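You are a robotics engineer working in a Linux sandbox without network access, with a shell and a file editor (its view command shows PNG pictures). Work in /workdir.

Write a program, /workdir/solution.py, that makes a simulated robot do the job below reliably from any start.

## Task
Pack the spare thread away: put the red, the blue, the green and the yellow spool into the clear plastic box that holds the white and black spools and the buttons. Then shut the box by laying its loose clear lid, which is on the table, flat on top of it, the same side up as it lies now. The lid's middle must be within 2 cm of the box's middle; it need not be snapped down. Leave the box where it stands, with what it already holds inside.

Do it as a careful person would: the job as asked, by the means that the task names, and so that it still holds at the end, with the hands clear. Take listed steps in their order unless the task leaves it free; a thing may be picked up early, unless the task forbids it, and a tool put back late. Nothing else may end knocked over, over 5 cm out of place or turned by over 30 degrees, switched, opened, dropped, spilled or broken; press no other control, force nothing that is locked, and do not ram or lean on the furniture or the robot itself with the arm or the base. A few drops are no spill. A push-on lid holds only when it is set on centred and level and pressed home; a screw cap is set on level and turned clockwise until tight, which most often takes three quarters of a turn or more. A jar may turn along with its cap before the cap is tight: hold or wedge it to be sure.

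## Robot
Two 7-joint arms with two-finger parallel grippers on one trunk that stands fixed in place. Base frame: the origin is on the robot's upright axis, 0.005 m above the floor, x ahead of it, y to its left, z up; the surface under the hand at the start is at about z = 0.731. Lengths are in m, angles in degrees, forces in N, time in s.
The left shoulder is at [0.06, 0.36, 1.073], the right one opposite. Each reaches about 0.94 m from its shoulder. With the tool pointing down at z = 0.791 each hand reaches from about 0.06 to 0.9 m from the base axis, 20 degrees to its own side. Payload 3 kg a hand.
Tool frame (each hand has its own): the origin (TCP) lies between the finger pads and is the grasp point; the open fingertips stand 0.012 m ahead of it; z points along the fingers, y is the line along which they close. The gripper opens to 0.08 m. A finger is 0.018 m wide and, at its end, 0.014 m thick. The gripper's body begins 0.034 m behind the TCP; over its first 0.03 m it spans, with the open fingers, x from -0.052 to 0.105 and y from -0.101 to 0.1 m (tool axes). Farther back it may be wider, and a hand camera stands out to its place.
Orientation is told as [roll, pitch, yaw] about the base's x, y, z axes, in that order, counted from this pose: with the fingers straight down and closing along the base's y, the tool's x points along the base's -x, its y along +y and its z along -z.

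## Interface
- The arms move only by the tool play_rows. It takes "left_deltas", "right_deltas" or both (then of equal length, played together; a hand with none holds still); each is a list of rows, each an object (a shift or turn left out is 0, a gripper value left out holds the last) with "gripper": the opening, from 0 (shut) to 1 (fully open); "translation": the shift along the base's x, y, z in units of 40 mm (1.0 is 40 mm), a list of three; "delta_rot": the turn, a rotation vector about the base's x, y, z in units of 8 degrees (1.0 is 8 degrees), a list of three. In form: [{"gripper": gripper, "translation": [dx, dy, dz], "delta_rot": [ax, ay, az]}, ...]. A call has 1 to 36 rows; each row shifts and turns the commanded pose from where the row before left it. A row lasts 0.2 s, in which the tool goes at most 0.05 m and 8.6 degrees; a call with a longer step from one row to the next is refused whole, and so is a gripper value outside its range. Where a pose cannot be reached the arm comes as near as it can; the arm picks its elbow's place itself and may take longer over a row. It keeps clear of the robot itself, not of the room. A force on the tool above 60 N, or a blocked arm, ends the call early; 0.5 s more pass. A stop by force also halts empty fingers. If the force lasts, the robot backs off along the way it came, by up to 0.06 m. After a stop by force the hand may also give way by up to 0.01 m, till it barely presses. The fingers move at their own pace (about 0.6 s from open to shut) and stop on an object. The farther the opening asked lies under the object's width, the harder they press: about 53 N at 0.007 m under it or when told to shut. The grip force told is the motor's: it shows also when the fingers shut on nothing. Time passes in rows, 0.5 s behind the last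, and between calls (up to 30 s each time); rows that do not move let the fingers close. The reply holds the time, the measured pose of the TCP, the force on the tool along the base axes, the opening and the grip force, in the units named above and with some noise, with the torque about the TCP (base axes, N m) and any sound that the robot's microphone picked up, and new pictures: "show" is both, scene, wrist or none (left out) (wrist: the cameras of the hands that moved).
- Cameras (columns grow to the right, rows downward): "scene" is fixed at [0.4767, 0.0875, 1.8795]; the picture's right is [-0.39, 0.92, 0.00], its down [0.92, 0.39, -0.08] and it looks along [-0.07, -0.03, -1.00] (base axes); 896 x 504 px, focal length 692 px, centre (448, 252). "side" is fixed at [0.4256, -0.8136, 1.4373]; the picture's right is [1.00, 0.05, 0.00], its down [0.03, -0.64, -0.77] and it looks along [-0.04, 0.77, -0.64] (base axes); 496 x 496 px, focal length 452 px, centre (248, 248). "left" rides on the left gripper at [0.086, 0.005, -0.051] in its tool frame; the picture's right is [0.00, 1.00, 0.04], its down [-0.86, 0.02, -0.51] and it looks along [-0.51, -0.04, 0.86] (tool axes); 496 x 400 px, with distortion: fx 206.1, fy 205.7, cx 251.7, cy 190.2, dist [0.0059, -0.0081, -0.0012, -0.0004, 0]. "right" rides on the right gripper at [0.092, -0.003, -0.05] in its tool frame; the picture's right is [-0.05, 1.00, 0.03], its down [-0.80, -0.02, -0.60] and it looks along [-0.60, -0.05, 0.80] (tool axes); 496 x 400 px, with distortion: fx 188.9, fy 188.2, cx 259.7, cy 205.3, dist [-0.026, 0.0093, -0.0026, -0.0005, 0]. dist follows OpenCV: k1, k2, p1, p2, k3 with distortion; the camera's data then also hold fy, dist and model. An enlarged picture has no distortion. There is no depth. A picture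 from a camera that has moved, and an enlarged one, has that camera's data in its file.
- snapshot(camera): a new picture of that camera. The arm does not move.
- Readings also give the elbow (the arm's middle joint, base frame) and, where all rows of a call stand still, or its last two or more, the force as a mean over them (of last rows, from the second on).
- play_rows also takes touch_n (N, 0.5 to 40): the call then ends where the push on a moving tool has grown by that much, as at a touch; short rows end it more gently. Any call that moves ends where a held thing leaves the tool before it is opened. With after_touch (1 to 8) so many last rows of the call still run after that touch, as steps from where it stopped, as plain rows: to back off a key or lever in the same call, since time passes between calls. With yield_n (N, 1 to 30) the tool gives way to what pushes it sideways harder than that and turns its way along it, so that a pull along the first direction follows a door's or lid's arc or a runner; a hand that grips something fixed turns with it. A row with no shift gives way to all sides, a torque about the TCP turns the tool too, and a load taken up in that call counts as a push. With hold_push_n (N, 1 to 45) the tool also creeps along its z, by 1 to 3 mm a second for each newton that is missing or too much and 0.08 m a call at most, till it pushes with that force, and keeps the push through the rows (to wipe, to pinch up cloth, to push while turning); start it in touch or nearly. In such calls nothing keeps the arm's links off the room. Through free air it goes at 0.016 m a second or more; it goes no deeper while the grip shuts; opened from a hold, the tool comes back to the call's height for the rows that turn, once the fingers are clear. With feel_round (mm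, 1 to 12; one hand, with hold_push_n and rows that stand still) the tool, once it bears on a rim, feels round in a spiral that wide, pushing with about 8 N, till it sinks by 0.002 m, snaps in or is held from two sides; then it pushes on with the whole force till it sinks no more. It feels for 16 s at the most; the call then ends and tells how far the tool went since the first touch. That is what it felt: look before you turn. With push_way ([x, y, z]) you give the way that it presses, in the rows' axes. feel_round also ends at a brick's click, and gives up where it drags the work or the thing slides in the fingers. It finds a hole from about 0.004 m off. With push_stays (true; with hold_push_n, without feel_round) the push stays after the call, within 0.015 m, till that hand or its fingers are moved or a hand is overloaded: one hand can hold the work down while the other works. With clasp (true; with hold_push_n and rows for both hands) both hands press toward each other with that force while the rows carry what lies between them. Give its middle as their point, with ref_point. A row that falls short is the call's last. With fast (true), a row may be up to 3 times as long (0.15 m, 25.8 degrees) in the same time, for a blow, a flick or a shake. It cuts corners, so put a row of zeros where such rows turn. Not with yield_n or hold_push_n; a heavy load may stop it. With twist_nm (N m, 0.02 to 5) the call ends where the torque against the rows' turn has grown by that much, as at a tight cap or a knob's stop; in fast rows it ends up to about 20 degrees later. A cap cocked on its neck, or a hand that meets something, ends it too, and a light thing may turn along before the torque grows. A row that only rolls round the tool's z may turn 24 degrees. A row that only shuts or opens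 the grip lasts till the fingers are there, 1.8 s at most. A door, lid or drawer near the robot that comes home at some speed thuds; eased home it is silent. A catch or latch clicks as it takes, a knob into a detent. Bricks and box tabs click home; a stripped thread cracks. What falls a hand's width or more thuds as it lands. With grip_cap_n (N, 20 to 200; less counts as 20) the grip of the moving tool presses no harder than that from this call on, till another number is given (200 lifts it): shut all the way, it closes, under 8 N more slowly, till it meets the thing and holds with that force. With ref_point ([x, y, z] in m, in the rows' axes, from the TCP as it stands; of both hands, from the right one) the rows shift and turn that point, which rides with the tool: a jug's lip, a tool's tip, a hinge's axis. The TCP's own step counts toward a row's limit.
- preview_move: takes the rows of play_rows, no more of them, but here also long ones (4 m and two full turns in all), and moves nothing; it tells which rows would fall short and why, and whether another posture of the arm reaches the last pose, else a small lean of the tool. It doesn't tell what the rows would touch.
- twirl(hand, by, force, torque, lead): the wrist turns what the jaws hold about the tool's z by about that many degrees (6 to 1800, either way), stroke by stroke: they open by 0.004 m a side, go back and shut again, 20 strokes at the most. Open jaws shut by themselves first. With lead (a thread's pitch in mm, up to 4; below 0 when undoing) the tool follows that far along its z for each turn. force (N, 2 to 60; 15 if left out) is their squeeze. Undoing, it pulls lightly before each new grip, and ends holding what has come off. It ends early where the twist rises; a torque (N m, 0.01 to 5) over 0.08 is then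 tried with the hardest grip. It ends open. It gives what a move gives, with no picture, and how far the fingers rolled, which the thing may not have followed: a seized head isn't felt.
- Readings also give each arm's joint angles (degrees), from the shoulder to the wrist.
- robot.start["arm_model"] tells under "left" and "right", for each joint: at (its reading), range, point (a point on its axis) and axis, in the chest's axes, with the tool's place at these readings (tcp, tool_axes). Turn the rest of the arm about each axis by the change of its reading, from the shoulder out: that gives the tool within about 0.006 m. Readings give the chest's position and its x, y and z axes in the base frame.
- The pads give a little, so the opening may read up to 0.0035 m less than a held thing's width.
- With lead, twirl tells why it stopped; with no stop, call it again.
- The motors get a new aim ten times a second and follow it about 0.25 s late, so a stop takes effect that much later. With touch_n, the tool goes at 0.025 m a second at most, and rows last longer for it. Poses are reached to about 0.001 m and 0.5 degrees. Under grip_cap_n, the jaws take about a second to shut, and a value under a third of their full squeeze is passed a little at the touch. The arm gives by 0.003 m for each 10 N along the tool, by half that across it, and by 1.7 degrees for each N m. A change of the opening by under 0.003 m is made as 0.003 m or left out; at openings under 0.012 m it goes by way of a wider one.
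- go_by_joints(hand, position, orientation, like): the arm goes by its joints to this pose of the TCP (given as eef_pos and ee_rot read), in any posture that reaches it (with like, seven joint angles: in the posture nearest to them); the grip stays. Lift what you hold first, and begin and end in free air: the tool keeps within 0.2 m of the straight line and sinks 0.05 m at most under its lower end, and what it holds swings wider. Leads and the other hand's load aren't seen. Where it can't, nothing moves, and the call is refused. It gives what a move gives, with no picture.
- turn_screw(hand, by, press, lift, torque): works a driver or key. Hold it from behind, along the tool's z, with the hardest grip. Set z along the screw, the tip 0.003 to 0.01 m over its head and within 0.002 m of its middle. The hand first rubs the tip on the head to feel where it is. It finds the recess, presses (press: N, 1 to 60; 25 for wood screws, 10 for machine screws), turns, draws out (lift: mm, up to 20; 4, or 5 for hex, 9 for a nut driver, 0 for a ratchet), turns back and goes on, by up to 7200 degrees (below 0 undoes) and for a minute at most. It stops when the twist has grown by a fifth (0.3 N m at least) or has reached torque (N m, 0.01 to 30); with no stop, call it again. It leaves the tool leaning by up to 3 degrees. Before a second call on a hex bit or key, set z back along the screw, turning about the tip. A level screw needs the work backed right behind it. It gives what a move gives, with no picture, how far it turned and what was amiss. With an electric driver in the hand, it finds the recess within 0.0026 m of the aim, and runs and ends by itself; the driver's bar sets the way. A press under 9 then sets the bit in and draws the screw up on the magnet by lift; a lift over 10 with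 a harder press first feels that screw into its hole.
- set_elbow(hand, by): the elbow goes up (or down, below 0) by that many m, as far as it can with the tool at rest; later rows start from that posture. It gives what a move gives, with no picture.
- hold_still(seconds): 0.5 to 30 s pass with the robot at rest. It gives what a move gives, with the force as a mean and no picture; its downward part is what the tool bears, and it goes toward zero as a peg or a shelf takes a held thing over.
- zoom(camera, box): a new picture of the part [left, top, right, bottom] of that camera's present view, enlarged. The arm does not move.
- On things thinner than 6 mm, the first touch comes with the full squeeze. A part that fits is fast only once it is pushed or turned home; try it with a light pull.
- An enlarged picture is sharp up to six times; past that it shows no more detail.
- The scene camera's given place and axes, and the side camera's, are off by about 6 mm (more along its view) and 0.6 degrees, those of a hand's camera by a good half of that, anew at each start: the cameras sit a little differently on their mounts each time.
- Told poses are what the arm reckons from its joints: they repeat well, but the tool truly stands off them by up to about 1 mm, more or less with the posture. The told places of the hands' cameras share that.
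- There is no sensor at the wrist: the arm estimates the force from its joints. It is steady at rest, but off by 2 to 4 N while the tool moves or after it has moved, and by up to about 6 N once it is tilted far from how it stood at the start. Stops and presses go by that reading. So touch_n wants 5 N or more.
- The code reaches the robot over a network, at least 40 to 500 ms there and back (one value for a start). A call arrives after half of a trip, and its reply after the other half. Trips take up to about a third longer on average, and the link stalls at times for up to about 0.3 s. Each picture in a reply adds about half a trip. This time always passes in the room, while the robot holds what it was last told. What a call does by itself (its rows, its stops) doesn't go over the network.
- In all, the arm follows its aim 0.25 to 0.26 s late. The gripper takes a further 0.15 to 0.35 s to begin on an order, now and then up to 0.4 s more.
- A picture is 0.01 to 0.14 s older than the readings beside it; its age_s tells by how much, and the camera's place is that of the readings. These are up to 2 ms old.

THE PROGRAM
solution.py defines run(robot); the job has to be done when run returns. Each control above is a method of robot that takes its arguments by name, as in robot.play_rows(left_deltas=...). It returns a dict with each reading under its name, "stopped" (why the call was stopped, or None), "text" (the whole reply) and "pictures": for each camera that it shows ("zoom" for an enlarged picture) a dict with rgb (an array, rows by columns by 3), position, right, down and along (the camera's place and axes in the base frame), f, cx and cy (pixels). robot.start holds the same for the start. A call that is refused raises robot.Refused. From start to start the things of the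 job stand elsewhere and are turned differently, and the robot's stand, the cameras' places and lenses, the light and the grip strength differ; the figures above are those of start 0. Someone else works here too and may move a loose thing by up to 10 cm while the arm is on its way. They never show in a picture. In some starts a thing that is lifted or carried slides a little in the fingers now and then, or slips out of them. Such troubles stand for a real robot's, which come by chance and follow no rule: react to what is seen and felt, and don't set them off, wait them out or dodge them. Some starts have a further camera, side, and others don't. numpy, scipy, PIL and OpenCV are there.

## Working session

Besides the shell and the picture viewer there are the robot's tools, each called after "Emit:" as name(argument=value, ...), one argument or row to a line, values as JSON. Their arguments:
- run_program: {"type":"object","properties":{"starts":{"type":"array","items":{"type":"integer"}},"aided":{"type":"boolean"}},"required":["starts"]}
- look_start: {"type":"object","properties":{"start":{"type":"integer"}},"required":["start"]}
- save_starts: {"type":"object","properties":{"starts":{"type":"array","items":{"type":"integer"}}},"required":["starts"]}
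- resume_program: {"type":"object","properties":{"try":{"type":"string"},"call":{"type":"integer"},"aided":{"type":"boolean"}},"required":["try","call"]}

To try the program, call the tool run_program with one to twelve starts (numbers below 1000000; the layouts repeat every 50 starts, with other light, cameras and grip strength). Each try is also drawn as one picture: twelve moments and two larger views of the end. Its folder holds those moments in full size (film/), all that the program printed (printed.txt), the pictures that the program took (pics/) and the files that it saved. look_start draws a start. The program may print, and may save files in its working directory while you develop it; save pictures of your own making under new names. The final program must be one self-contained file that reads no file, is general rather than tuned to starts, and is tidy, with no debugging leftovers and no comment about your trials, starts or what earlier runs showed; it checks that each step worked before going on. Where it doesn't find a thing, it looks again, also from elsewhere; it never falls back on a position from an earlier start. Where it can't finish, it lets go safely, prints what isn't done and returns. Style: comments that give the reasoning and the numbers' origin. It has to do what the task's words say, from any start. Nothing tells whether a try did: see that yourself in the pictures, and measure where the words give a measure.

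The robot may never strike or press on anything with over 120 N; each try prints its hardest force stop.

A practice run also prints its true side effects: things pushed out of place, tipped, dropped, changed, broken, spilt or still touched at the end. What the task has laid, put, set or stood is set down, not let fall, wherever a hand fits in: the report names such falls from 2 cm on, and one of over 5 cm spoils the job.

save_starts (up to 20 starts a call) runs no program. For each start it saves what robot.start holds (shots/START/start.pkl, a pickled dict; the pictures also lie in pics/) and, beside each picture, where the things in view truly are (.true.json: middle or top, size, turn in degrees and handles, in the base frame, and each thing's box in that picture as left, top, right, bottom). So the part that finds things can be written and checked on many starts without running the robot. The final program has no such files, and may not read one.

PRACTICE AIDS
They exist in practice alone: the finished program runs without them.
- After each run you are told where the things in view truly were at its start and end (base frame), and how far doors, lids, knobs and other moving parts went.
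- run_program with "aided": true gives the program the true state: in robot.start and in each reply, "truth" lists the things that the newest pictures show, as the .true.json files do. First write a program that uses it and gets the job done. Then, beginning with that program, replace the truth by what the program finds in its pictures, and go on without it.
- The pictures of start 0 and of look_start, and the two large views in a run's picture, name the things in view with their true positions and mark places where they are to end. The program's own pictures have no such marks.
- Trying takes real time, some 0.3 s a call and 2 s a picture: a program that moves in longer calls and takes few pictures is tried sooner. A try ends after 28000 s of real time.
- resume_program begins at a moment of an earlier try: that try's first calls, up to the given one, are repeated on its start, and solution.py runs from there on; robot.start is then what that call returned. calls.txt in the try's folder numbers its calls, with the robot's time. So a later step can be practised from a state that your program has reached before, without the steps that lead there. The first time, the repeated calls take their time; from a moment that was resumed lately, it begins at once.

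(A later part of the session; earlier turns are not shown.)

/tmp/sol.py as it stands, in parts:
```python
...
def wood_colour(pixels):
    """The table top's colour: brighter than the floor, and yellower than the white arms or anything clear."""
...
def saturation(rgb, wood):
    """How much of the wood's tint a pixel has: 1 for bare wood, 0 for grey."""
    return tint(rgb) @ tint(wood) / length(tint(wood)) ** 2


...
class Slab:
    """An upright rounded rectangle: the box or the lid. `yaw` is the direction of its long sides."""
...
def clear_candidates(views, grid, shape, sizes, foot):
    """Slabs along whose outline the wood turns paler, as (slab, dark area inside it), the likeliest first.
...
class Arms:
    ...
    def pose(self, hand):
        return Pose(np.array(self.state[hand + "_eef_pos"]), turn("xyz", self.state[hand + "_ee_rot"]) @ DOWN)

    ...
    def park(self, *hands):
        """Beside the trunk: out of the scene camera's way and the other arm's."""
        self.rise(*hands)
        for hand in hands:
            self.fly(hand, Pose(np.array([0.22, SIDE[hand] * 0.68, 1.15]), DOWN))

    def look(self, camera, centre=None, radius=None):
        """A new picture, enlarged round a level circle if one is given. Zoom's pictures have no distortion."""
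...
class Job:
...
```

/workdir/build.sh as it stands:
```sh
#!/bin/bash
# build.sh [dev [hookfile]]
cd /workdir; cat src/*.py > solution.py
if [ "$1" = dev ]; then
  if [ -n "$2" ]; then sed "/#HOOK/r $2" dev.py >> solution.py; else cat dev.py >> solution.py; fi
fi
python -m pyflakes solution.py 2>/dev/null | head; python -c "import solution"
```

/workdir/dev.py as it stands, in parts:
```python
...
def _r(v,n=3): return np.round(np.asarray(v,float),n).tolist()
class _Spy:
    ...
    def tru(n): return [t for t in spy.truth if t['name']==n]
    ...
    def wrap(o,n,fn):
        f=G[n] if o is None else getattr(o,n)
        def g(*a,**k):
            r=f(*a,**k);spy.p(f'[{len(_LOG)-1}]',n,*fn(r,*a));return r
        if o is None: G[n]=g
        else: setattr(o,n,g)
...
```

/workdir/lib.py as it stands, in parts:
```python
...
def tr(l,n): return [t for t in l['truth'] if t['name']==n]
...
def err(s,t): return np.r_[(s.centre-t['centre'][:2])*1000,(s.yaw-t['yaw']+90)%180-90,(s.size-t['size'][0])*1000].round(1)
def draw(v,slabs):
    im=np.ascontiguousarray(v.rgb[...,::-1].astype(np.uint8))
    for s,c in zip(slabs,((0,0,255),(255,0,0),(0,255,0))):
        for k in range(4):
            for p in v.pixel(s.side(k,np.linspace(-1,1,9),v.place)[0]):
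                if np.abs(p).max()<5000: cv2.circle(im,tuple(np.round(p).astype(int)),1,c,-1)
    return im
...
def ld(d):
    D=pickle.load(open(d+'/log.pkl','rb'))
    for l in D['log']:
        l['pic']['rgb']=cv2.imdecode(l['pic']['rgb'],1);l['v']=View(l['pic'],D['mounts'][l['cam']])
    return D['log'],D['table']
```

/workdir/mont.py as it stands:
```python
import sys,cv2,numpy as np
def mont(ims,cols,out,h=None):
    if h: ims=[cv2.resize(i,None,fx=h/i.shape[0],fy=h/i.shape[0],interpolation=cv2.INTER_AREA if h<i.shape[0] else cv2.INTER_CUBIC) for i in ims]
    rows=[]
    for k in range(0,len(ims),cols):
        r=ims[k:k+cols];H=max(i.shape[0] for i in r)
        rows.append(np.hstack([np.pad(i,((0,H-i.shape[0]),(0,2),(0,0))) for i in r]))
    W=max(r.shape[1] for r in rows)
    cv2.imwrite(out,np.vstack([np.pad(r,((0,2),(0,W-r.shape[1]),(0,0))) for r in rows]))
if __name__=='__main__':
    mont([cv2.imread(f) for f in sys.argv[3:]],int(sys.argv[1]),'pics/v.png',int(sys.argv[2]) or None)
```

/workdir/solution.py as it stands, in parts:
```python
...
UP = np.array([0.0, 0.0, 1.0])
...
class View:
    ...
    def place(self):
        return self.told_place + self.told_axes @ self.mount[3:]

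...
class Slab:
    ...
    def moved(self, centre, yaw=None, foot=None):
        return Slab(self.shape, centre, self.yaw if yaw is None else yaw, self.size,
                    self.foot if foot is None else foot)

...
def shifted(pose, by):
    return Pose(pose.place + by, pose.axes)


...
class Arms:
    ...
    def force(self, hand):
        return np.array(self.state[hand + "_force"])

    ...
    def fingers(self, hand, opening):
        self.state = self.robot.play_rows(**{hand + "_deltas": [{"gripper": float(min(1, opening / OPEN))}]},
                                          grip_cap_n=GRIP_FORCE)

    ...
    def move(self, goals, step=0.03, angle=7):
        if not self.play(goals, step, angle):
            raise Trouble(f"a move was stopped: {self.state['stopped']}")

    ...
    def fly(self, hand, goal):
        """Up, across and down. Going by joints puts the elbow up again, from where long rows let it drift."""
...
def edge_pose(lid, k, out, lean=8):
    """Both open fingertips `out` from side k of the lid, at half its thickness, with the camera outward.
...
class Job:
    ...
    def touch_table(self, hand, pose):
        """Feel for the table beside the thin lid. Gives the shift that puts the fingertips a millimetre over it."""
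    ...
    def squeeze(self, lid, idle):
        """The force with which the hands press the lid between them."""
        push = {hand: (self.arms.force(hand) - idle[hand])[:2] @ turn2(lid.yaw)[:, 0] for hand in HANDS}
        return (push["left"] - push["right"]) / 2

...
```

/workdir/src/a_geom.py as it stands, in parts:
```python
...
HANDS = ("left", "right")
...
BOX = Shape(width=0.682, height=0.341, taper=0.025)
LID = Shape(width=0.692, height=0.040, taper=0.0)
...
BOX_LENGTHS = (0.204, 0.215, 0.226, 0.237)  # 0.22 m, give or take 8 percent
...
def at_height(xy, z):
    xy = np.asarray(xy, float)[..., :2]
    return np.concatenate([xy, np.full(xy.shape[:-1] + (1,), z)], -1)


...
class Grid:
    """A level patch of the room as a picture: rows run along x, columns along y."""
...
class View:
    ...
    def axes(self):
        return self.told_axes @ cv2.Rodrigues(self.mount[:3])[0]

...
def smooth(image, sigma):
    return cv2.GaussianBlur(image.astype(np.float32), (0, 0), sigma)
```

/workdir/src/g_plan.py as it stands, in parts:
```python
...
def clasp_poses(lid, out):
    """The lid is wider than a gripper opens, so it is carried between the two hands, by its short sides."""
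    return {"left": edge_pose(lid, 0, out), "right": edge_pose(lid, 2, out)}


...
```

View /workdir/runs/010_start23/film.png

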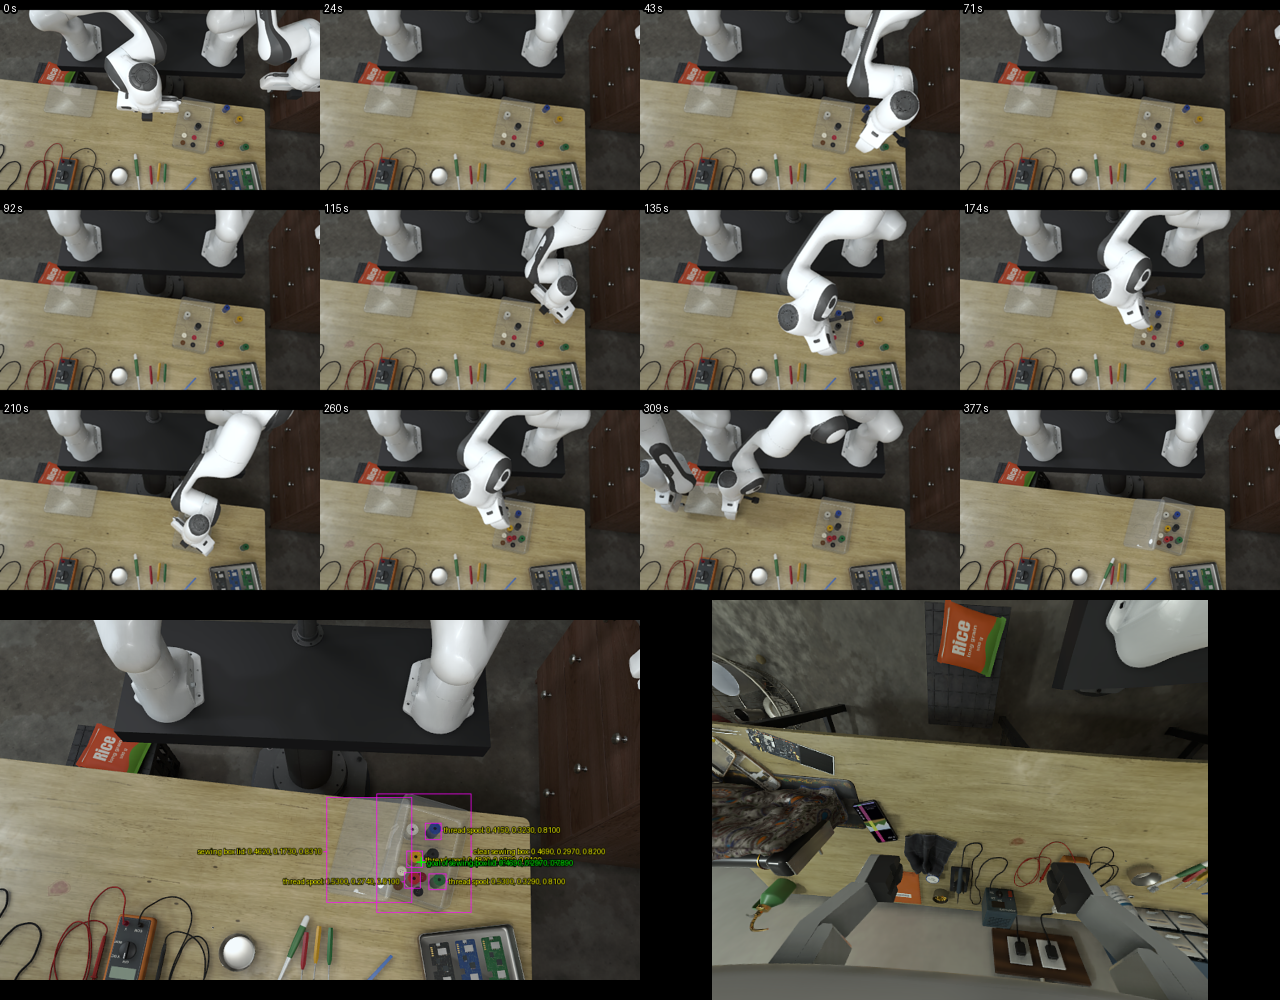

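```bash
cd /workdir && cat > hook_lid.py <<'E'
    def quick(j):
        a,m=j.arms,j.room;a.park(*HANDS);a.look('scene');b=tru('clear sewing box')[0]
        m.table=b['foot_top_z'][0];a.free_air=m.table+.2;m.box=Slab(BOX,b['centre'][:2],b['yaw'],b['size'][0],m.table);m.spool_height=.05
    def lidtruth(j):
        j.arms.park(*HANDS);j.arms.look('scene');t=tru('sewing box lid')[0]
        return Slab(LID,t['centre'][:2],t['yaw']%180,t['size'][0]-.002,j.room.table)
    Job.survey=quick;Job.pack_spools=lambda j:None;Job.find_lid=lidtruth
    def lidinfo(r,j,l,i):
        a=j.arms;T=spy.r.snapshot(camera='left')['truth'];t=[t for t in T if t['name']=='sewing box lid']
        P=clasp_poses(l,0)
        return [t and (_r((t[0]['centre']-at_height(l.centre,l.foot+.0045))*1000,0),round((t[0]['yaw']-l.yaw+90)%180-90),t[0]['tilt'])]+[(_r((a.pose(h).place-P[h].place)@P[h].axes*1000,1),_r(Rotation.from_matrix(P[h].axes.T@a.pose(h).axes).as_rotvec(degrees=True),1)) for h in HANDS]
    wrap(Job,'squeeze',lidinfo)
E
./build.sh dev hook_lid.py
```

```text
(no output)
```

Emit:
run_program(
  starts=[23,1],
  aided=true,
)

```text
start 23: the program ran to its end; ended at 146 s after 83 calls; force stops 2, the hardest at 60 N; side effects: sewing box was pushed out of place; picture: runs/011_start23/film.png
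truly, at the start (base frame, m): thread spool middle [0.544, 0.335, 0.806], turned 133.0 degrees; clear sewing box middle [0.468, 0.217, 0.82], turned -10.0 degrees; thread spool middle [0.38, 0.368, 0.806], turned -127.0 degrees; thread spool middle [0.554, 0.443, 0.806], turned -137.0 degrees; thread spool middle [0.431, 0.423, 0.806], turned 11.0 degrees; sewing box lid middle [0.357, -0.37, 0.786], turned -94.0 degrees; thread spool middle [0.422, 0.188, 0.81], turned -10.0 degrees; coat button middle [0.509, 0.178, 0.787], turned -10.0 degrees; coat button middle [0.543, 0.173, 0.787], turned -10.0 degrees; thread spool middle [0.472, 0.237, 0.81], turned -10.0 degrees; coat button middle [0.517, 0.224, 0.787], turned -10.0 degrees; star screwdriver middle [0.702, 0.068, 0.787], turned -3.0 degrees; coat button middle [0.55, 0.218, 0.787], turned -10.0 degrees; cross-head screwdriver middle [0.715, 0.041, 0.787], turned 8.0 degrees; flat screwdriver middle [0.704, 0.097, 0.787], turned 0.0 degrees; cleaning brush middle [0.698, -0.02, 0.79], turned 11.0 degrees
truly, at the end (base frame, m): thread spool middle [0.555, 0.385, 0.806], turned 134.0 degrees; clear sewing box middle [0.474, 0.31, 0.82], turned -13.0 degrees; thread spool middle [0.393, 0.422, 0.806], turned -136.0 degrees; thread spool middle [0.554, 0.443, 0.806], turned -137.0 degrees; thread spool middle [0.431, 0.423, 0.806], turned 11.0 degrees; sewing box lid middle [0.457, 0.194, 0.833], turned 169.0 degrees
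truly, parts that move: multimeter dial turns from 0 (shut) to 100 (open) degrees: 0 at the start, 0 to 0 on the way, 0 at the end
Looking again: the lid slipped out

start 1: the program ran to its end; ended at 107 s after 68 calls; force stops 0; side effects: none; picture: runs/011_start1/film.png
truly, at the start (base frame, m): thread spool middle [0.432, 0.376, 0.827], turned -69.0 degrees; clear sewing box middle [0.482, -0.062, 0.842], turned 78.0 degrees; thread spool middle [0.626, 0.388, 0.827], turned -62.0 degrees; thread spool middle [0.47, 0.183, 0.827], turned -169.0 degrees; thread spool middle [0.563, 0.375, 0.827], turned 37.0 degrees; sewing box lid middle [0.414, -0.395, 0.807], turned -94.0 degrees; thread spool middle [0.51, -0.11, 0.832], turned 78.0 degrees; thread spool middle [0.462, -0.057, 0.832], turned 78.0 degrees; coat button middle [0.523, -0.022, 0.809], turned 78.0 degrees; coat button middle [0.53, 0.012, 0.809], turned 78.0 degrees; small steel dish middle [0.748, -0.131, 0.818], turned -46.0 degrees; coat button middle [0.476, -0.012, 0.809], turned 78.0 degrees; cross-head screwdriver middle [0.736, 0.014, 0.808], turned -15.0 degrees; coat button middle [0.483, 0.022, 0.809], turned 78.0 degrees; cleaning brush middle [0.808, -0.045, 0.812], turned -6.0 degrees; star screwdriver middle [0.765, 0.054, 0.808], turned -3.0 degrees
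truly, at the end (base frame, m): thread spool middle [0.432, 0.376, 0.827], turned -69.0 degrees; clear sewing box middle [0.482, -0.062, 0.842], turned 78.0 degrees; thread spool middle [0.626, 0.388, 0.827], turned -62.0 degrees; thread spool middle [0.47, 0.183, 0.827], turned -169.0 degrees; thread spool middle [0.563, 0.375, 0.827], turned 37.0 degrees; sewing box lid middle [0.478, -0.062, 0.884], turned -102.0 degrees
truly, parts that move: multimeter dial turns from 0 (shut) to 100 (open) degrees: 0 at the start, 0 to 0 on the way, 0 at the end
```

```bash
cd /workdir && for s in 23 1; do grep squeeze runs/011_start$s/log.txt | cut -d' ' -f4- | paste - - | sed 's/\.0\b//g;s/, / /g'; done
```

```text
14 [2 13 3] [0 -15 1]	([1 1 1] 0 0) ([1.6 0.8 2.1] [0.1 0.7 -0.1]) ([-0.2 -0.5 -1.3] [0.4 0.6 0])
15.3 [0 16 1] [-1 -14 -0]	([1 1 -1] 0 1) ([2.1 1.9 4.3] [0.2 0.9 -0.1]) ([-0.7 -0.1 -1.3] [0.4 0.6 0])
0.1 [0 -0 0] [0 -0 0]	([0 -4 -98] -1 0) ([-5.1 0.8 2.8] [0.1 0.4 -0.2]) ([-3.3 1 0.7] [0.3 0.1 -0.3])
11.4 [4 10 1] [-1 -12 1]	([0 2 -0] 0 0) ([2.2 1.1 2] [0.2 0.4 -0.1]) ([-0.2 0.7 0.2] [0.1 0.3 0.1])
16.3 [4 15 1] [-2 -17 0]	([0 2 -0] 0 0) ([2.8 1.5 1.6] [0.2 0.6 -0.1]) ([-1 0.3 0.2] [0.1 0.4 0.1])
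17.5 [3 16 -2] [-4 -18 -0]	([0 2 -1] 0 1) ([2.7 2 2.8] [0.2 0.7 -0.2]) ([-0.9 0.2 0.4] [0.1 0.4 0.1])
14.7 [5 12 -0] [-6 -15 1]	([-0 3 -1] 0 1) ([3.5 1 2.1] [0.2 0.7 -0.4]) ([-1.3 0.3 1.3] [-0.1 0.4 -0.1])
13.9 [7 11 0] [-4 -15 1]	([1 3 -1] 0 0) ([3.1 0.3 1.3] [-0 0.5 -0.2]) ([-0.6 1.1 1.6] [-0 0.5 -0])
14 [9 10 0] [-7 -13 1]	([-0 3 -2] 0 1) ([2.8 -0.6 0.8] [-0 0.4 -0.2]) ([-0.3 1.3 2.1] [-0 0.5 -0])
13.8 [9 8 2] [-12 -10 1]	([0 1 -2] 0 1) ([1.9 -1.5 0.1] [0.2 0.4 -0.3]) ([0.5 0.8 2.1] [-0.2 0.5 -0])
12.3 [10 6 -1] [-10 -9 0]	([-4 7 -38] 0 48) ([0.6 -1.6 0.3] [0.3 0.5 0.5]) ([0.2 0.3 2.8] [-0.3 0.6 -1.2])
11.5 [11 4 -0] [-10 -7 0]	([-4 7 -38] 0 48) ([0.4 -1.5 -0.1] [0.1 0.4 0.5]) ([0.4 0.1 2.8] [-0.4 0.7 -1.2])
13.7 [13 4 1] [-12 -6 1]	([-3 7 -38] 0 47) ([-0.9 -1.8 -1] [-0.1 0.7 0.7]) ([0.9 0.3 3] [0.1 0.5 -1.6])
13.5 [14 1 1] [-12 -4 1]	([-3 8 -37] 0 48) ([-1.5 -1.9 -0.8] [0.2 0.6 0.7]) ([1.2 0.2 2.1] [-0.1 0.5 -1.5])
12.5 [14 -2 1] [-11 -3 1]	([-3 7 -36] -1 47) ([-2.4 -0.4 -1.3] [-0.1 0.6 0.6]) ([2.1 0.6 1.3] [-0.1 0.2 -1.5])
10.9 [12 -4 1] [-10 -2 2]	([-4 6 -35] -1 45) ([-2.6 -0.3 -0.7] [-0.1 0.7 0.3]) ([2.7 0.3 0.8] [-0.1 0.2 -1.5])
9.7 [10 -6 1] [-9 0 1]	([-3 4 -32] 0 41) ([-2.9 0 0] [0.2 0.6 0.8]) ([2.4 0.2 0.1] [-0.2 0.2 -1.6])
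10.4 [-1 11 1] [-1 -10 -1]	([-2 1 1] 1 0) ([0.8 1.6 1.6] [0.1 0.6 -0.2]) ([0.6 -0 -1.2] [0.3 0.2 -0.1])
16.8 [-1 18 2] [-1 -16 -1]	([-2 1 1] 0 0) ([0.4 2.4 1.6] [0.1 0.8 -0.1]) ([0.3 -0.1 -1.6] [0.4 0.4 0])
16.7 [0 17 -4] [-0 -17 -1]	([-2 1 -1] 0 1) ([1 2.8 3.4] [0 1 0.1]) ([0.2 0.3 -1.3] [0.4 0.5 0.1])
13.8 [1 13 -3] [-1 -14 -1]	([-3 0 -1] 0 1) ([0.7 2.7 3.5] [-0.1 1.1 -0]) ([0.4 0.1 -1] [0.4 0.6 0.1])
15.4 [-0 15 -2] [-1 -15 0]	([-2 1 -1] 0 1) ([1.2 2.9 3.2] [-0.1 0.9 -0]) ([0.1 0.3 -0.7] [0.4 0.6 0.1])
14.8 [1 16 -2] [-1 -14 -2]	([-2 1 -1] 0 1) ([1.2 2.2 3.1] [-0.2 0.9 -0.1]) ([0 0.4 -0.9] [0.3 0.4 -0.1])
12.6 [1 13 -2] [0 -13 -1]	([-2 2 -1] 0 0) ([1.4 2.2 2.2] [-0.1 0.9 -0]) ([-0.2 0.8 -0] [0.1 0.4 0.1])
14.8 [2 15 -3] [-0 -14 -2]	([-3 2 -1] -1 0) ([2.1 2.3 3] [-0.1 0.6 0.1]) ([-0.8 1.6 0.2] [0.3 0.3 0.2])
14.9 [2 15 -1] [-2 -15 -1]	([-3 2 -1] 0 0) ([1.4 1.8 2.4] [-0.2 0.8 -0.1]) ([-0.2 1 -0] [0.3 0.4 0])
14.7 [2 15 -1] [-1 -14 -2]	([-3 2 -1] 0 0) ([1.5 1.7 2.5] [-0.2 0.7 -0.1]) ([0.1 1 0.6] [0.1 0.3 -0])
14.1 [3 14 -2] [-3 -13 -1]	([-3 2 -2] 0 0) ([1.2 1.3 2.6] [-0 0.9 -0.1]) ([0.3 1.6 1] [0.1 0.2 -0])
14.5 [2 15 -2] [0 -14 -1]	([-4 1 -2] 0 0) ([1.3 1.5 2.3] [-0 0.6 -0.2]) ([0.3 1.6 1.1] [0 0.2 0])
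15.4 [1 16 -2] [-2 -15 -1]	([-4 1 -1] 0 0) ([0.7 1.2 2.2] [0.1 0.6 -0.1]) ([0.6 1.6 0.7] [-0.1 0.3 -0])
14.9 [3 14 -2] [-3 -15 -2]	([-4 1 -1] 0 1) ([0.2 1 1.4] [-0 0.6 -0.2]) ([1.1 1.6 1.4] [0 0.4 0])
```

```bash
cd /workdir && cat > exp1.py <<'E'

def run(robot):
    j=Job(robot);a,m=j.arms,j.room;out=open('log.txt','w')
    def T(n,cam='left'): return [t for t in robot.snapshot(camera=cam)['truth'] if t['name']==n][0]
    a.park(*HANDS);b=T('clear sewing box','scene');t=T('sewing box lid','scene')
    m.table=b['foot_top_z'][0];a.free_air=m.table+.2
    c0=np.array([t['centre'][0]+.06,-.25]);first=True
    for lean,op,sq,lift in VARIANTS:
        lid=Slab(LID,t['centre'][:2],t['yaw']%180,t['size'][0]-.002,m.table)
        def P(l,o): return {"left": edge_pose(l,0,o,lean), "right": edge_pose(l,2,o,lean)}
        a.fingers('left',op[0]);a.fingers('right',op[1])
        if first:
            for h,p in reversed(P(lid,.014).items()): a.fly(h,shifted(p,.1*UP))
        first=False
        a.move({h:shifted(p,.02*UP) for h,p in P(lid,.014).items()})
        lev={h:j.touch_table(h,p)+(lift-.0015)*UP for h,p in P(lid,.014).items()}
        def hold(l,o,step,ang=1.5): a.move({h:shifted(p,lev[h]) for h,p in P(l,o).items()},step,ang)
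        hold(lid,.014,.002);idle={h:a.force(h) for h in HANDS}
        hold(lid,sq,.002)
        def info(l):
            t=T('sewing box lid');z=np.mean([a.pose(h).place[2]-(p.place[2]+lev[h][2]-lift) for h,p in P(l,0).items()])
            return f"({(t['centre'][2]-l.foot-.0045-z)*1000:.1f},{t['tilt']:.0f},{j.squeeze(l,idle):.0f}N)"
        R=[info(lid)];up=lid.moved(lid.centre,foot=m.table+.025);hold(up,sq,.005);R.append(info(up))
        a.state=robot.hold_still(seconds=30);R+=[info(up),'|']
        for k in range(5):
            for s in(1,-1):
                up=lid.moved(c0+[0,.08*s],90+15*s,m.table+.025);hold(up,sq,.008,2)
            R.append(info(up))
            if j.squeeze(up,idle)<4:break
        print(lean,op,sq,lift,[round(lev[h][2]*1000,1) for h in HANDS],*R)
        if j.squeeze(up,idle)>4:
            up=lid.moved(c0,90,m.table+.025);hold(up,sq,.008,2);up=up.moved(c0,foot=m.table+.004);hold(up,sq,.003)
        hold(up,.02,.004);a.move({h:shifted(a.aim[h],.06*UP) for h in HANDS});t=T('sewing box lid')
E
(cat src/*.py exp1.py; echo "VARIANTS=[(8,(.08,.08),-.004,.0015),(2,(.08,.08),-.004,0),(2,(0,.08),-.004,0),(2,(.08,.08),-.008,0),(2,(.03,.03),-.006,0),(-3,(.08,.08),-.006,0),(8,(0,.08),-.006,0)]") > solution.py
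```

```text
(no output)
```

Emit:
run_program(
  starts=[23],
  aided=true,
)

```text
start 23: the program ran to its end; ended at 748 s after 232 calls; force stops 1, the hardest at 60 N; side effects: none; picture: runs/012_start23/film.png
truly, at the start (base frame, m): thread spool middle [0.544, 0.335, 0.806], turned 133.0 degrees; clear sewing box middle [0.468, 0.217, 0.82], turned -10.0 degrees; thread spool middle [0.38, 0.368, 0.806], turned -127.0 degrees; thread spool middle [0.554, 0.443, 0.806], turned -137.0 degrees; thread spool middle [0.431, 0.423, 0.806], turned 11.0 degrees; sewing box lid middle [0.357, -0.37, 0.786], turned -94.0 degrees; thread spool middle [0.422, 0.188, 0.81], turned -10.0 degrees; coat button middle [0.509, 0.178, 0.787], turned -10.0 degrees; coat button middle [0.543, 0.173, 0.787], turned -10.0 degrees; thread spool middle [0.472, 0.237, 0.81], turned -10.0 degrees; coat button middle [0.517, 0.224, 0.787], turned -10.0 degrees; star screwdriver middle [0.702, 0.068, 0.787], turned -3.0 degrees; coat button middle [0.55, 0.218, 0.787], turned -10.0 degrees; cross-head screwdriver middle [0.715, 0.041, 0.787], turned 8.0 degrees; flat screwdriver middle [0.704, 0.097, 0.787], turned 0.0 degrees; cleaning brush middle [0.698, -0.02, 0.79], turned 11.0 degrees
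truly, at the end (base frame, m): thread spool middle [0.544, 0.335, 0.806], turned 133.0 degrees; clear sewing box middle [0.468, 0.217, 0.82], turned -10.0 degrees; thread spool middle [0.38, 0.368, 0.806], turned -127.0 degrees; thread spool middle [0.554, 0.443, 0.806], turned -137.0 degrees; thread spool middle [0.431, 0.423, 0.806], turned 11.0 degrees; sewing box lid middle [0.416, -0.25, 0.786], turned -90.0 degrees; red test lead plug middle [0.654, -0.346, 0.82], turned -94.0 degrees; black test lead plug middle [0.656, -0.313, 0.82], turned -94.0 degrees; cleaning brush middle [0.698, -0.02, 0.79], turned 11.0 degrees; small steel dish middle [0.702, -0.101, 0.796], turned -82.0 degrees; thread spool middle [0.422, 0.188, 0.81], turned -10.0 degrees; red test lead middle [0.706, -0.445, 0.788]; multimeter dial middle [0.709, -0.334, 0.817], turned to 0.0 degrees (shut 0.0, open 100.0); coat button middle [0.509, 0.178, 0.787], turned -10.0 degrees; multimeter middle [0.711, -0.334, 0.797], turned -94.0 degrees; coat button middle [0.543, 0.173, 0.787], turned -10.0 degrees
truly, parts that move: multimeter dial turns from 0 (shut) to 100 (open) degrees: 0 at the start, 0 to 0 on the way, 0 at the end
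8 (0.08, 0.08) -0.004 0.0015 [np.float64(-0.7), np.float64(0.1)] (-1.5,0,13N) (-1.6,1,13N) (-2.0,1,14N) | (-26.8,0,-1N)
2 (0.08, 0.08) -0.004 0 [np.float64(-3.9), np.float64(-3.3)] (-0.7,0,12N) (-0.3,0,12N) (-0.3,0,12N) | (-0.4,0,9N) (-0.5,0,12N) (-0.5,0,12N) (-0.5,0,11N) (-0.3,0,11N)
2 (0, 0.08) -0.004 0 [np.float64(-4.2), np.float64(-3.4)] (-0.9,0,14N) (0.3,1,14N) (-0.0,1,13N) | (-0.7,1,12N) (-1.1,1,10N) (-1.2,1,13N) (-0.9,1,12N) (-1.5,1,10N)
2 (0.08, 0.08) -0.008 0 [np.float64(-3.9), np.float64(-3.3)] (-0.8,0,29N) (-0.6,1,25N) (-0.7,1,26N) | (-0.7,1,24N) (-0.7,1,23N) (-0.6,1,23N) (-0.8,1,23N) (-0.6,1,23N)
2 (0.03, 0.03) -0.006 0 [np.float64(-3.9), np.float64(-3.4)] (-0.7,0,21N) (-0.5,1,20N) (-0.4,1,20N) | (-0.5,1,19N) (-0.4,1,18N) (-0.9,1,18N) (-0.8,1,19N) (-0.8,1,19N)
-3 (0.08, 0.08) -0.006 0 [np.float64(-4.7), np.float64(-4.0)] (-0.8,0,22N) (-0.2,1,21N) (-0.3,1,21N) | (-0.4,1,20N) (0.3,1,22N) (-0.9,1,18N) (-0.5,1,20N) (-0.7,1,20N)
8 (0, 0.08) -0.006 0 [np.float64(-2.3), np.float64(-1.6)] (-0.8,0,20N) (-1.4,1,19N) (-1.4,1,19N) | (-1.7,1,19N) (-1.7,1,18N) (-0.9,1,18N) (-1.6,1,20N) (-1.9,1,20N)
```

```bash
cd /workdir && grep -v 'changed by as much' runs/011_start23/log.txt | grep -v squeeze | cut -c1-220; grep -n -i stop runs/012_start23/calls.txt | cut -c1-200 | head -5; sed -n 5,16p runs/012_start23/calls.txt | cut -c1-200
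```

```text
0|0 [-1] __init__ None
14|19.8 [3] fit_slab ('err', [-0.0, 4.1, -0.3, -2.0]) 4
16|25.6 [3] feel True l [0.4, 0.4, 4.8] [0.0, -1.3, -1.5] 0.08
18|29.2 STOP play_rows stopped in row 10 (right hand): the force on the tool passed its limit at 60 N (the readings are fro
18|29.2 [3] feel True r [-0.5, -0.0, 5.4] [-1.0, 1.1, -2.1] 0.08
20|32.9 [3] lid_path [0.357, -0.366] [0.496, -0.154] [0.468, 0.217] -96 0.0 fault 0.0
36|64.8 [6] fit_slab ('err', [1.6, 5.3, 0.0, -2.0]) 4
38|70.6 [6] feel True l [0.6, 0.0, 4.8] [0.8, -0.2, 0.0] 0.08
40|74.2 STOP play_rows stopped in row 10 (right hand): the force on the tool passed its limit at 60 N (the readings are fro
40|74.2 [6] feel True r [-0.4, -0.4, 5.7] [-2.7, 2.1, -3.2] 0.08
43|79.2 [6] lid_path [0.437, -0.312] [0.468, -0.119] [0.468, 0.217] -86 0.0 fault 0.0
66|145.6 END cpu 1
5 7.4 s play_rows
6 8.4 s play_rows
7 10.7 s go_by_joints
8 12.0 s play_rows
9 16.3 s go_by_joints
10 17.7 s play_rows
11 19.0 s play_rows
12 22.0 s play_rows
13 23.0 s play_rows
14 25.9 s play_rows
15 26.8 s play_rows
16 27.8 s play_rows
```

```bash
cd /workdir && cat > t10.py <<'E'
from lib import *
ims=[]
for d in ('runs/010_start2','runs/010_start6'):
    L,z=ld(d);t=tr(L[14],'clear sewing box')[0];B=Slab(BOX,t['centre'][:2],t['yaw'],t['size'][0],z)
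    C=clear_candidates([L[14]['v']],Grid([.52,0],(.34,.75),.003),BOX,BOX_LENGTHS,z);print([(err(s,t),round(d*1e4)) for s,d in C[:4]])
    ims+=[draw(L[i]['v'],[]) for i in(15,16)]
    v=L[15]['v'];ims.append(np.dstack([np.clip(saturation(smooth(v.rgb,1),wood_colour(v.rgb))*200,0,255).astype(np.uint8)]*3))
L,z=ld('runs/010_start2');ims+=[draw(L[i]['v'],[]) for i in(19,20)]
L,z=ld('runs/010_start6');ims+=[draw(L[14]['v'],[])]
mont(ims,3,'pics/v.png',380)
E
python t10.py;grep -v 'changed by as much' runs/010_start2/log.txt | grep -v -E 'box_in|best_spot' | tail -n +48 | cut -c1-150 | head -60
```

```text
[(array([ 10.,  -7.,   2., -10.]), 7), (array([-107., -418.,   82.,  -21.]), 0), (array([-92., -13.,   2., -21.]), 32), (array([253., 305., -78., -21.]), 0)]
[(array([ 1.,  1.,  2., 11.]), 6), (array([ -65., -317.,   30.,   11.]), 0), (array([ 253., -122.,   30.,  -11.]), 8), (array([250., -11.,  38., -22.]), 4)]
192|348.3 [47] note_spools y(0.422,0.310)e3
192|348.3 [47] best_grip y(0.422,0.310)e3 left [0.422, 0.31, 0.852] -55 -1.0 clear 0.077 [0.28, -47.19]
199|356.8 [48] note_spools y(0.423,0.310)e3
202|360.7 [49] note_spools yL115(0.437,0.286)e31
202|360.7 [49] best_grip yL115(0.437,0.286)e31 left [0.437, 0.286, 0.831] -65 -1.0 clear 0.064 [0.3, -53.95]
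209|369.4 [50] note_spools y(0.422,0.310)e3
218|391.7 [53] fit_slab ('err', [-8.2, 4.9, -0.1, -13.8]) 4
218|391.7 [53] inspect_box True ('err', [-8.2, 4.9, -0.1, -13.8]) g(0.417,0.013)e1 r(0.457,0.081)e0 -(0.475,0.035)e1 -(0.516,0.096)e0 b(0.522,0.040)e2
220|399.6 [54] note_spools y(0.423,0.312)e1
221|399.6 [55] note_spools 
222|399.6 [56] note_spools 
225|408.9 [57] note_spools y(0.422,0.312)e1
228|414.9 [58] note_spools y(0.422,0.313)e0
232|424.3 [59] note_spools 
235|429.5 [60] note_spools yL75(0.262,-0.518)e554
235|429.5 [60] best_grip yL75(0.262,-0.518)e554 right [0.264, -0.519, 0.831] -15 -0.94 clear 0.101 [0.24, -18.12]
241|439.4 [61] note_spools 
250|459.9 [64] fit_slab ('err', [-8.3, 4.8, 0.1, -13.8]) 4
250|459.9 [64] inspect_box True ('err', [-8.3, 4.8, 0.1, -13.8]) g(0.418,0.013)e1 r(0.457,0.081)e0 -(0.475,0.035)e1 -(0.517,0.096)e1 b(0.522,0.040)e2 
252|467.8 [65] note_spools y(0.423,0.313)e1
253|467.8 [66] note_spools 
254|467.8 [67] note_spools 
257|476.8 [68] note_spools y(0.422,0.311)e2
260|482.0 [69] note_spools y(0.422,0.313)e0
264|491.8 [70] note_spools 
267|497.1 [71] note_spools yL75(0.262,-0.516)e552
267|497.1 [71] best_grip yL75(0.262,-0.516)e552 right [0.264, -0.517, 0.831] -15 -0.94 clear 0.101 [0.24, -17.82]
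273|506.0 [72] note_spools 
282|525.4 [75] fit_slab ('err', [-8.2, 5.0, 0.1, -13.7]) 4
282|525.4 [75] inspect_box True ('err', [-8.2, 5.0, 0.1, -13.7]) g(0.418,0.014)e1 r(0.457,0.081)e0 -(0.475,0.036)e0 -(0.516,0.096)e0 b(0.522,0.040)e1 
284|532.5 [76] note_spools y(0.423,0.313)e1
285|532.5 [77] note_spools 
286|532.5 [78] note_spools 
289|541.4 [79] note_spools y(0.422,0.311)e2
292|546.6 [80] note_spools y(0.422,0.313)e0
296|557.0 [81] note_spools 
299|562.4 [82] note_spools yL80(0.262,-0.516)e552
299|562.4 [82] best_grip y(0.422,0.313)e0 left [0.422, 0.313, 0.853] -50 -1.0 clear 0.075 [0.28, -42.61]
306|575.0 [83] note_spools y(0.424,0.310)e3
309|578.9 [84] note_spools yL120(0.440,0.288)e30
309|578.9 [84] best_grip yL120(0.440,0.288)e30 left [0.44, 0.288, 0.831] -60 -1.0 clear 0.059 [0.3, -49.31]
316|587.7 [85] note_spools y(0.423,0.310)e3
316|587.7 [85] best_grip y(0.423,0.310)e3 left [0.423, 0.31, 0.853] -55 -1.0 clear 0.077 [0.28, -47.2]
323|596.2 [86] note_spools y(0.423,0.310)e3
326|600.0 [87] note_spools y(0.424,0.309)e5
328|606.5 [87] feel False l [0.4, 0.0, 1.1] [0.3, -1.9, 2.1] 0.0485
335|621.0 [88] feel True l [0.5, -0.7, 5.5] [2.6, -2.7, 0.3] 0.0243
344|634.3 [90] fit_slab ('err', [-17.6, 10.5, -0.0, -27.9]) 4
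344|634.3 [90] inspect_box True ('err', [-17.6, 10.5, -0.0, -27.9]) y(0.402,0.065)e1 g(0.418,0.013)e1 r(0.457,0.080)e1 -(0.475,0.035)e1 -(0.517,0.096)
352|650.6 [93] fit_slab ('err', [-27.3, -45.0, -89.2, -31.3]) 2
405|732.7 [110] fit_slab ('err', [356.2, 334.1, 2.9, -31.3]) 3
415|748.4 [112] fit_slab ('err', [358.6, 340.5, 1.3, -31.3]) 2
425|766.0 [115] fit_slab ('err', [-27.4, -44.5, -89.6, -31.3]) 2
478|850.3 [132] fit_slab ('err', [345.7, 334.8, 3.1, -31.3]) 3
488|867.0 [134] fit_slab ('err', [346.4, 329.1, 0.8, -31.3]) 1
498|883.9 [137] fit_slab ('err', [-27.2, -44.3, -90.0, -31.3]) 2
505|895.8 [139] fit_slab ('err', [371.7, 764.1, 18.3, -31.3]) 4
505|895.8 [139] best_push 0.133 ('left', [0.691, 0.506, 0.831], [0.038, -0.172, 0.0], -0.82, 0.0)
509|906.2 [139] feel True l [-0.1, 0.3, 3.1] [0.9, -1.2, 2.6] 0.0799
521|929.6 [142] fit_slab ('err', [-27.1, -44.3, -89.7, -31.3]) 2
```

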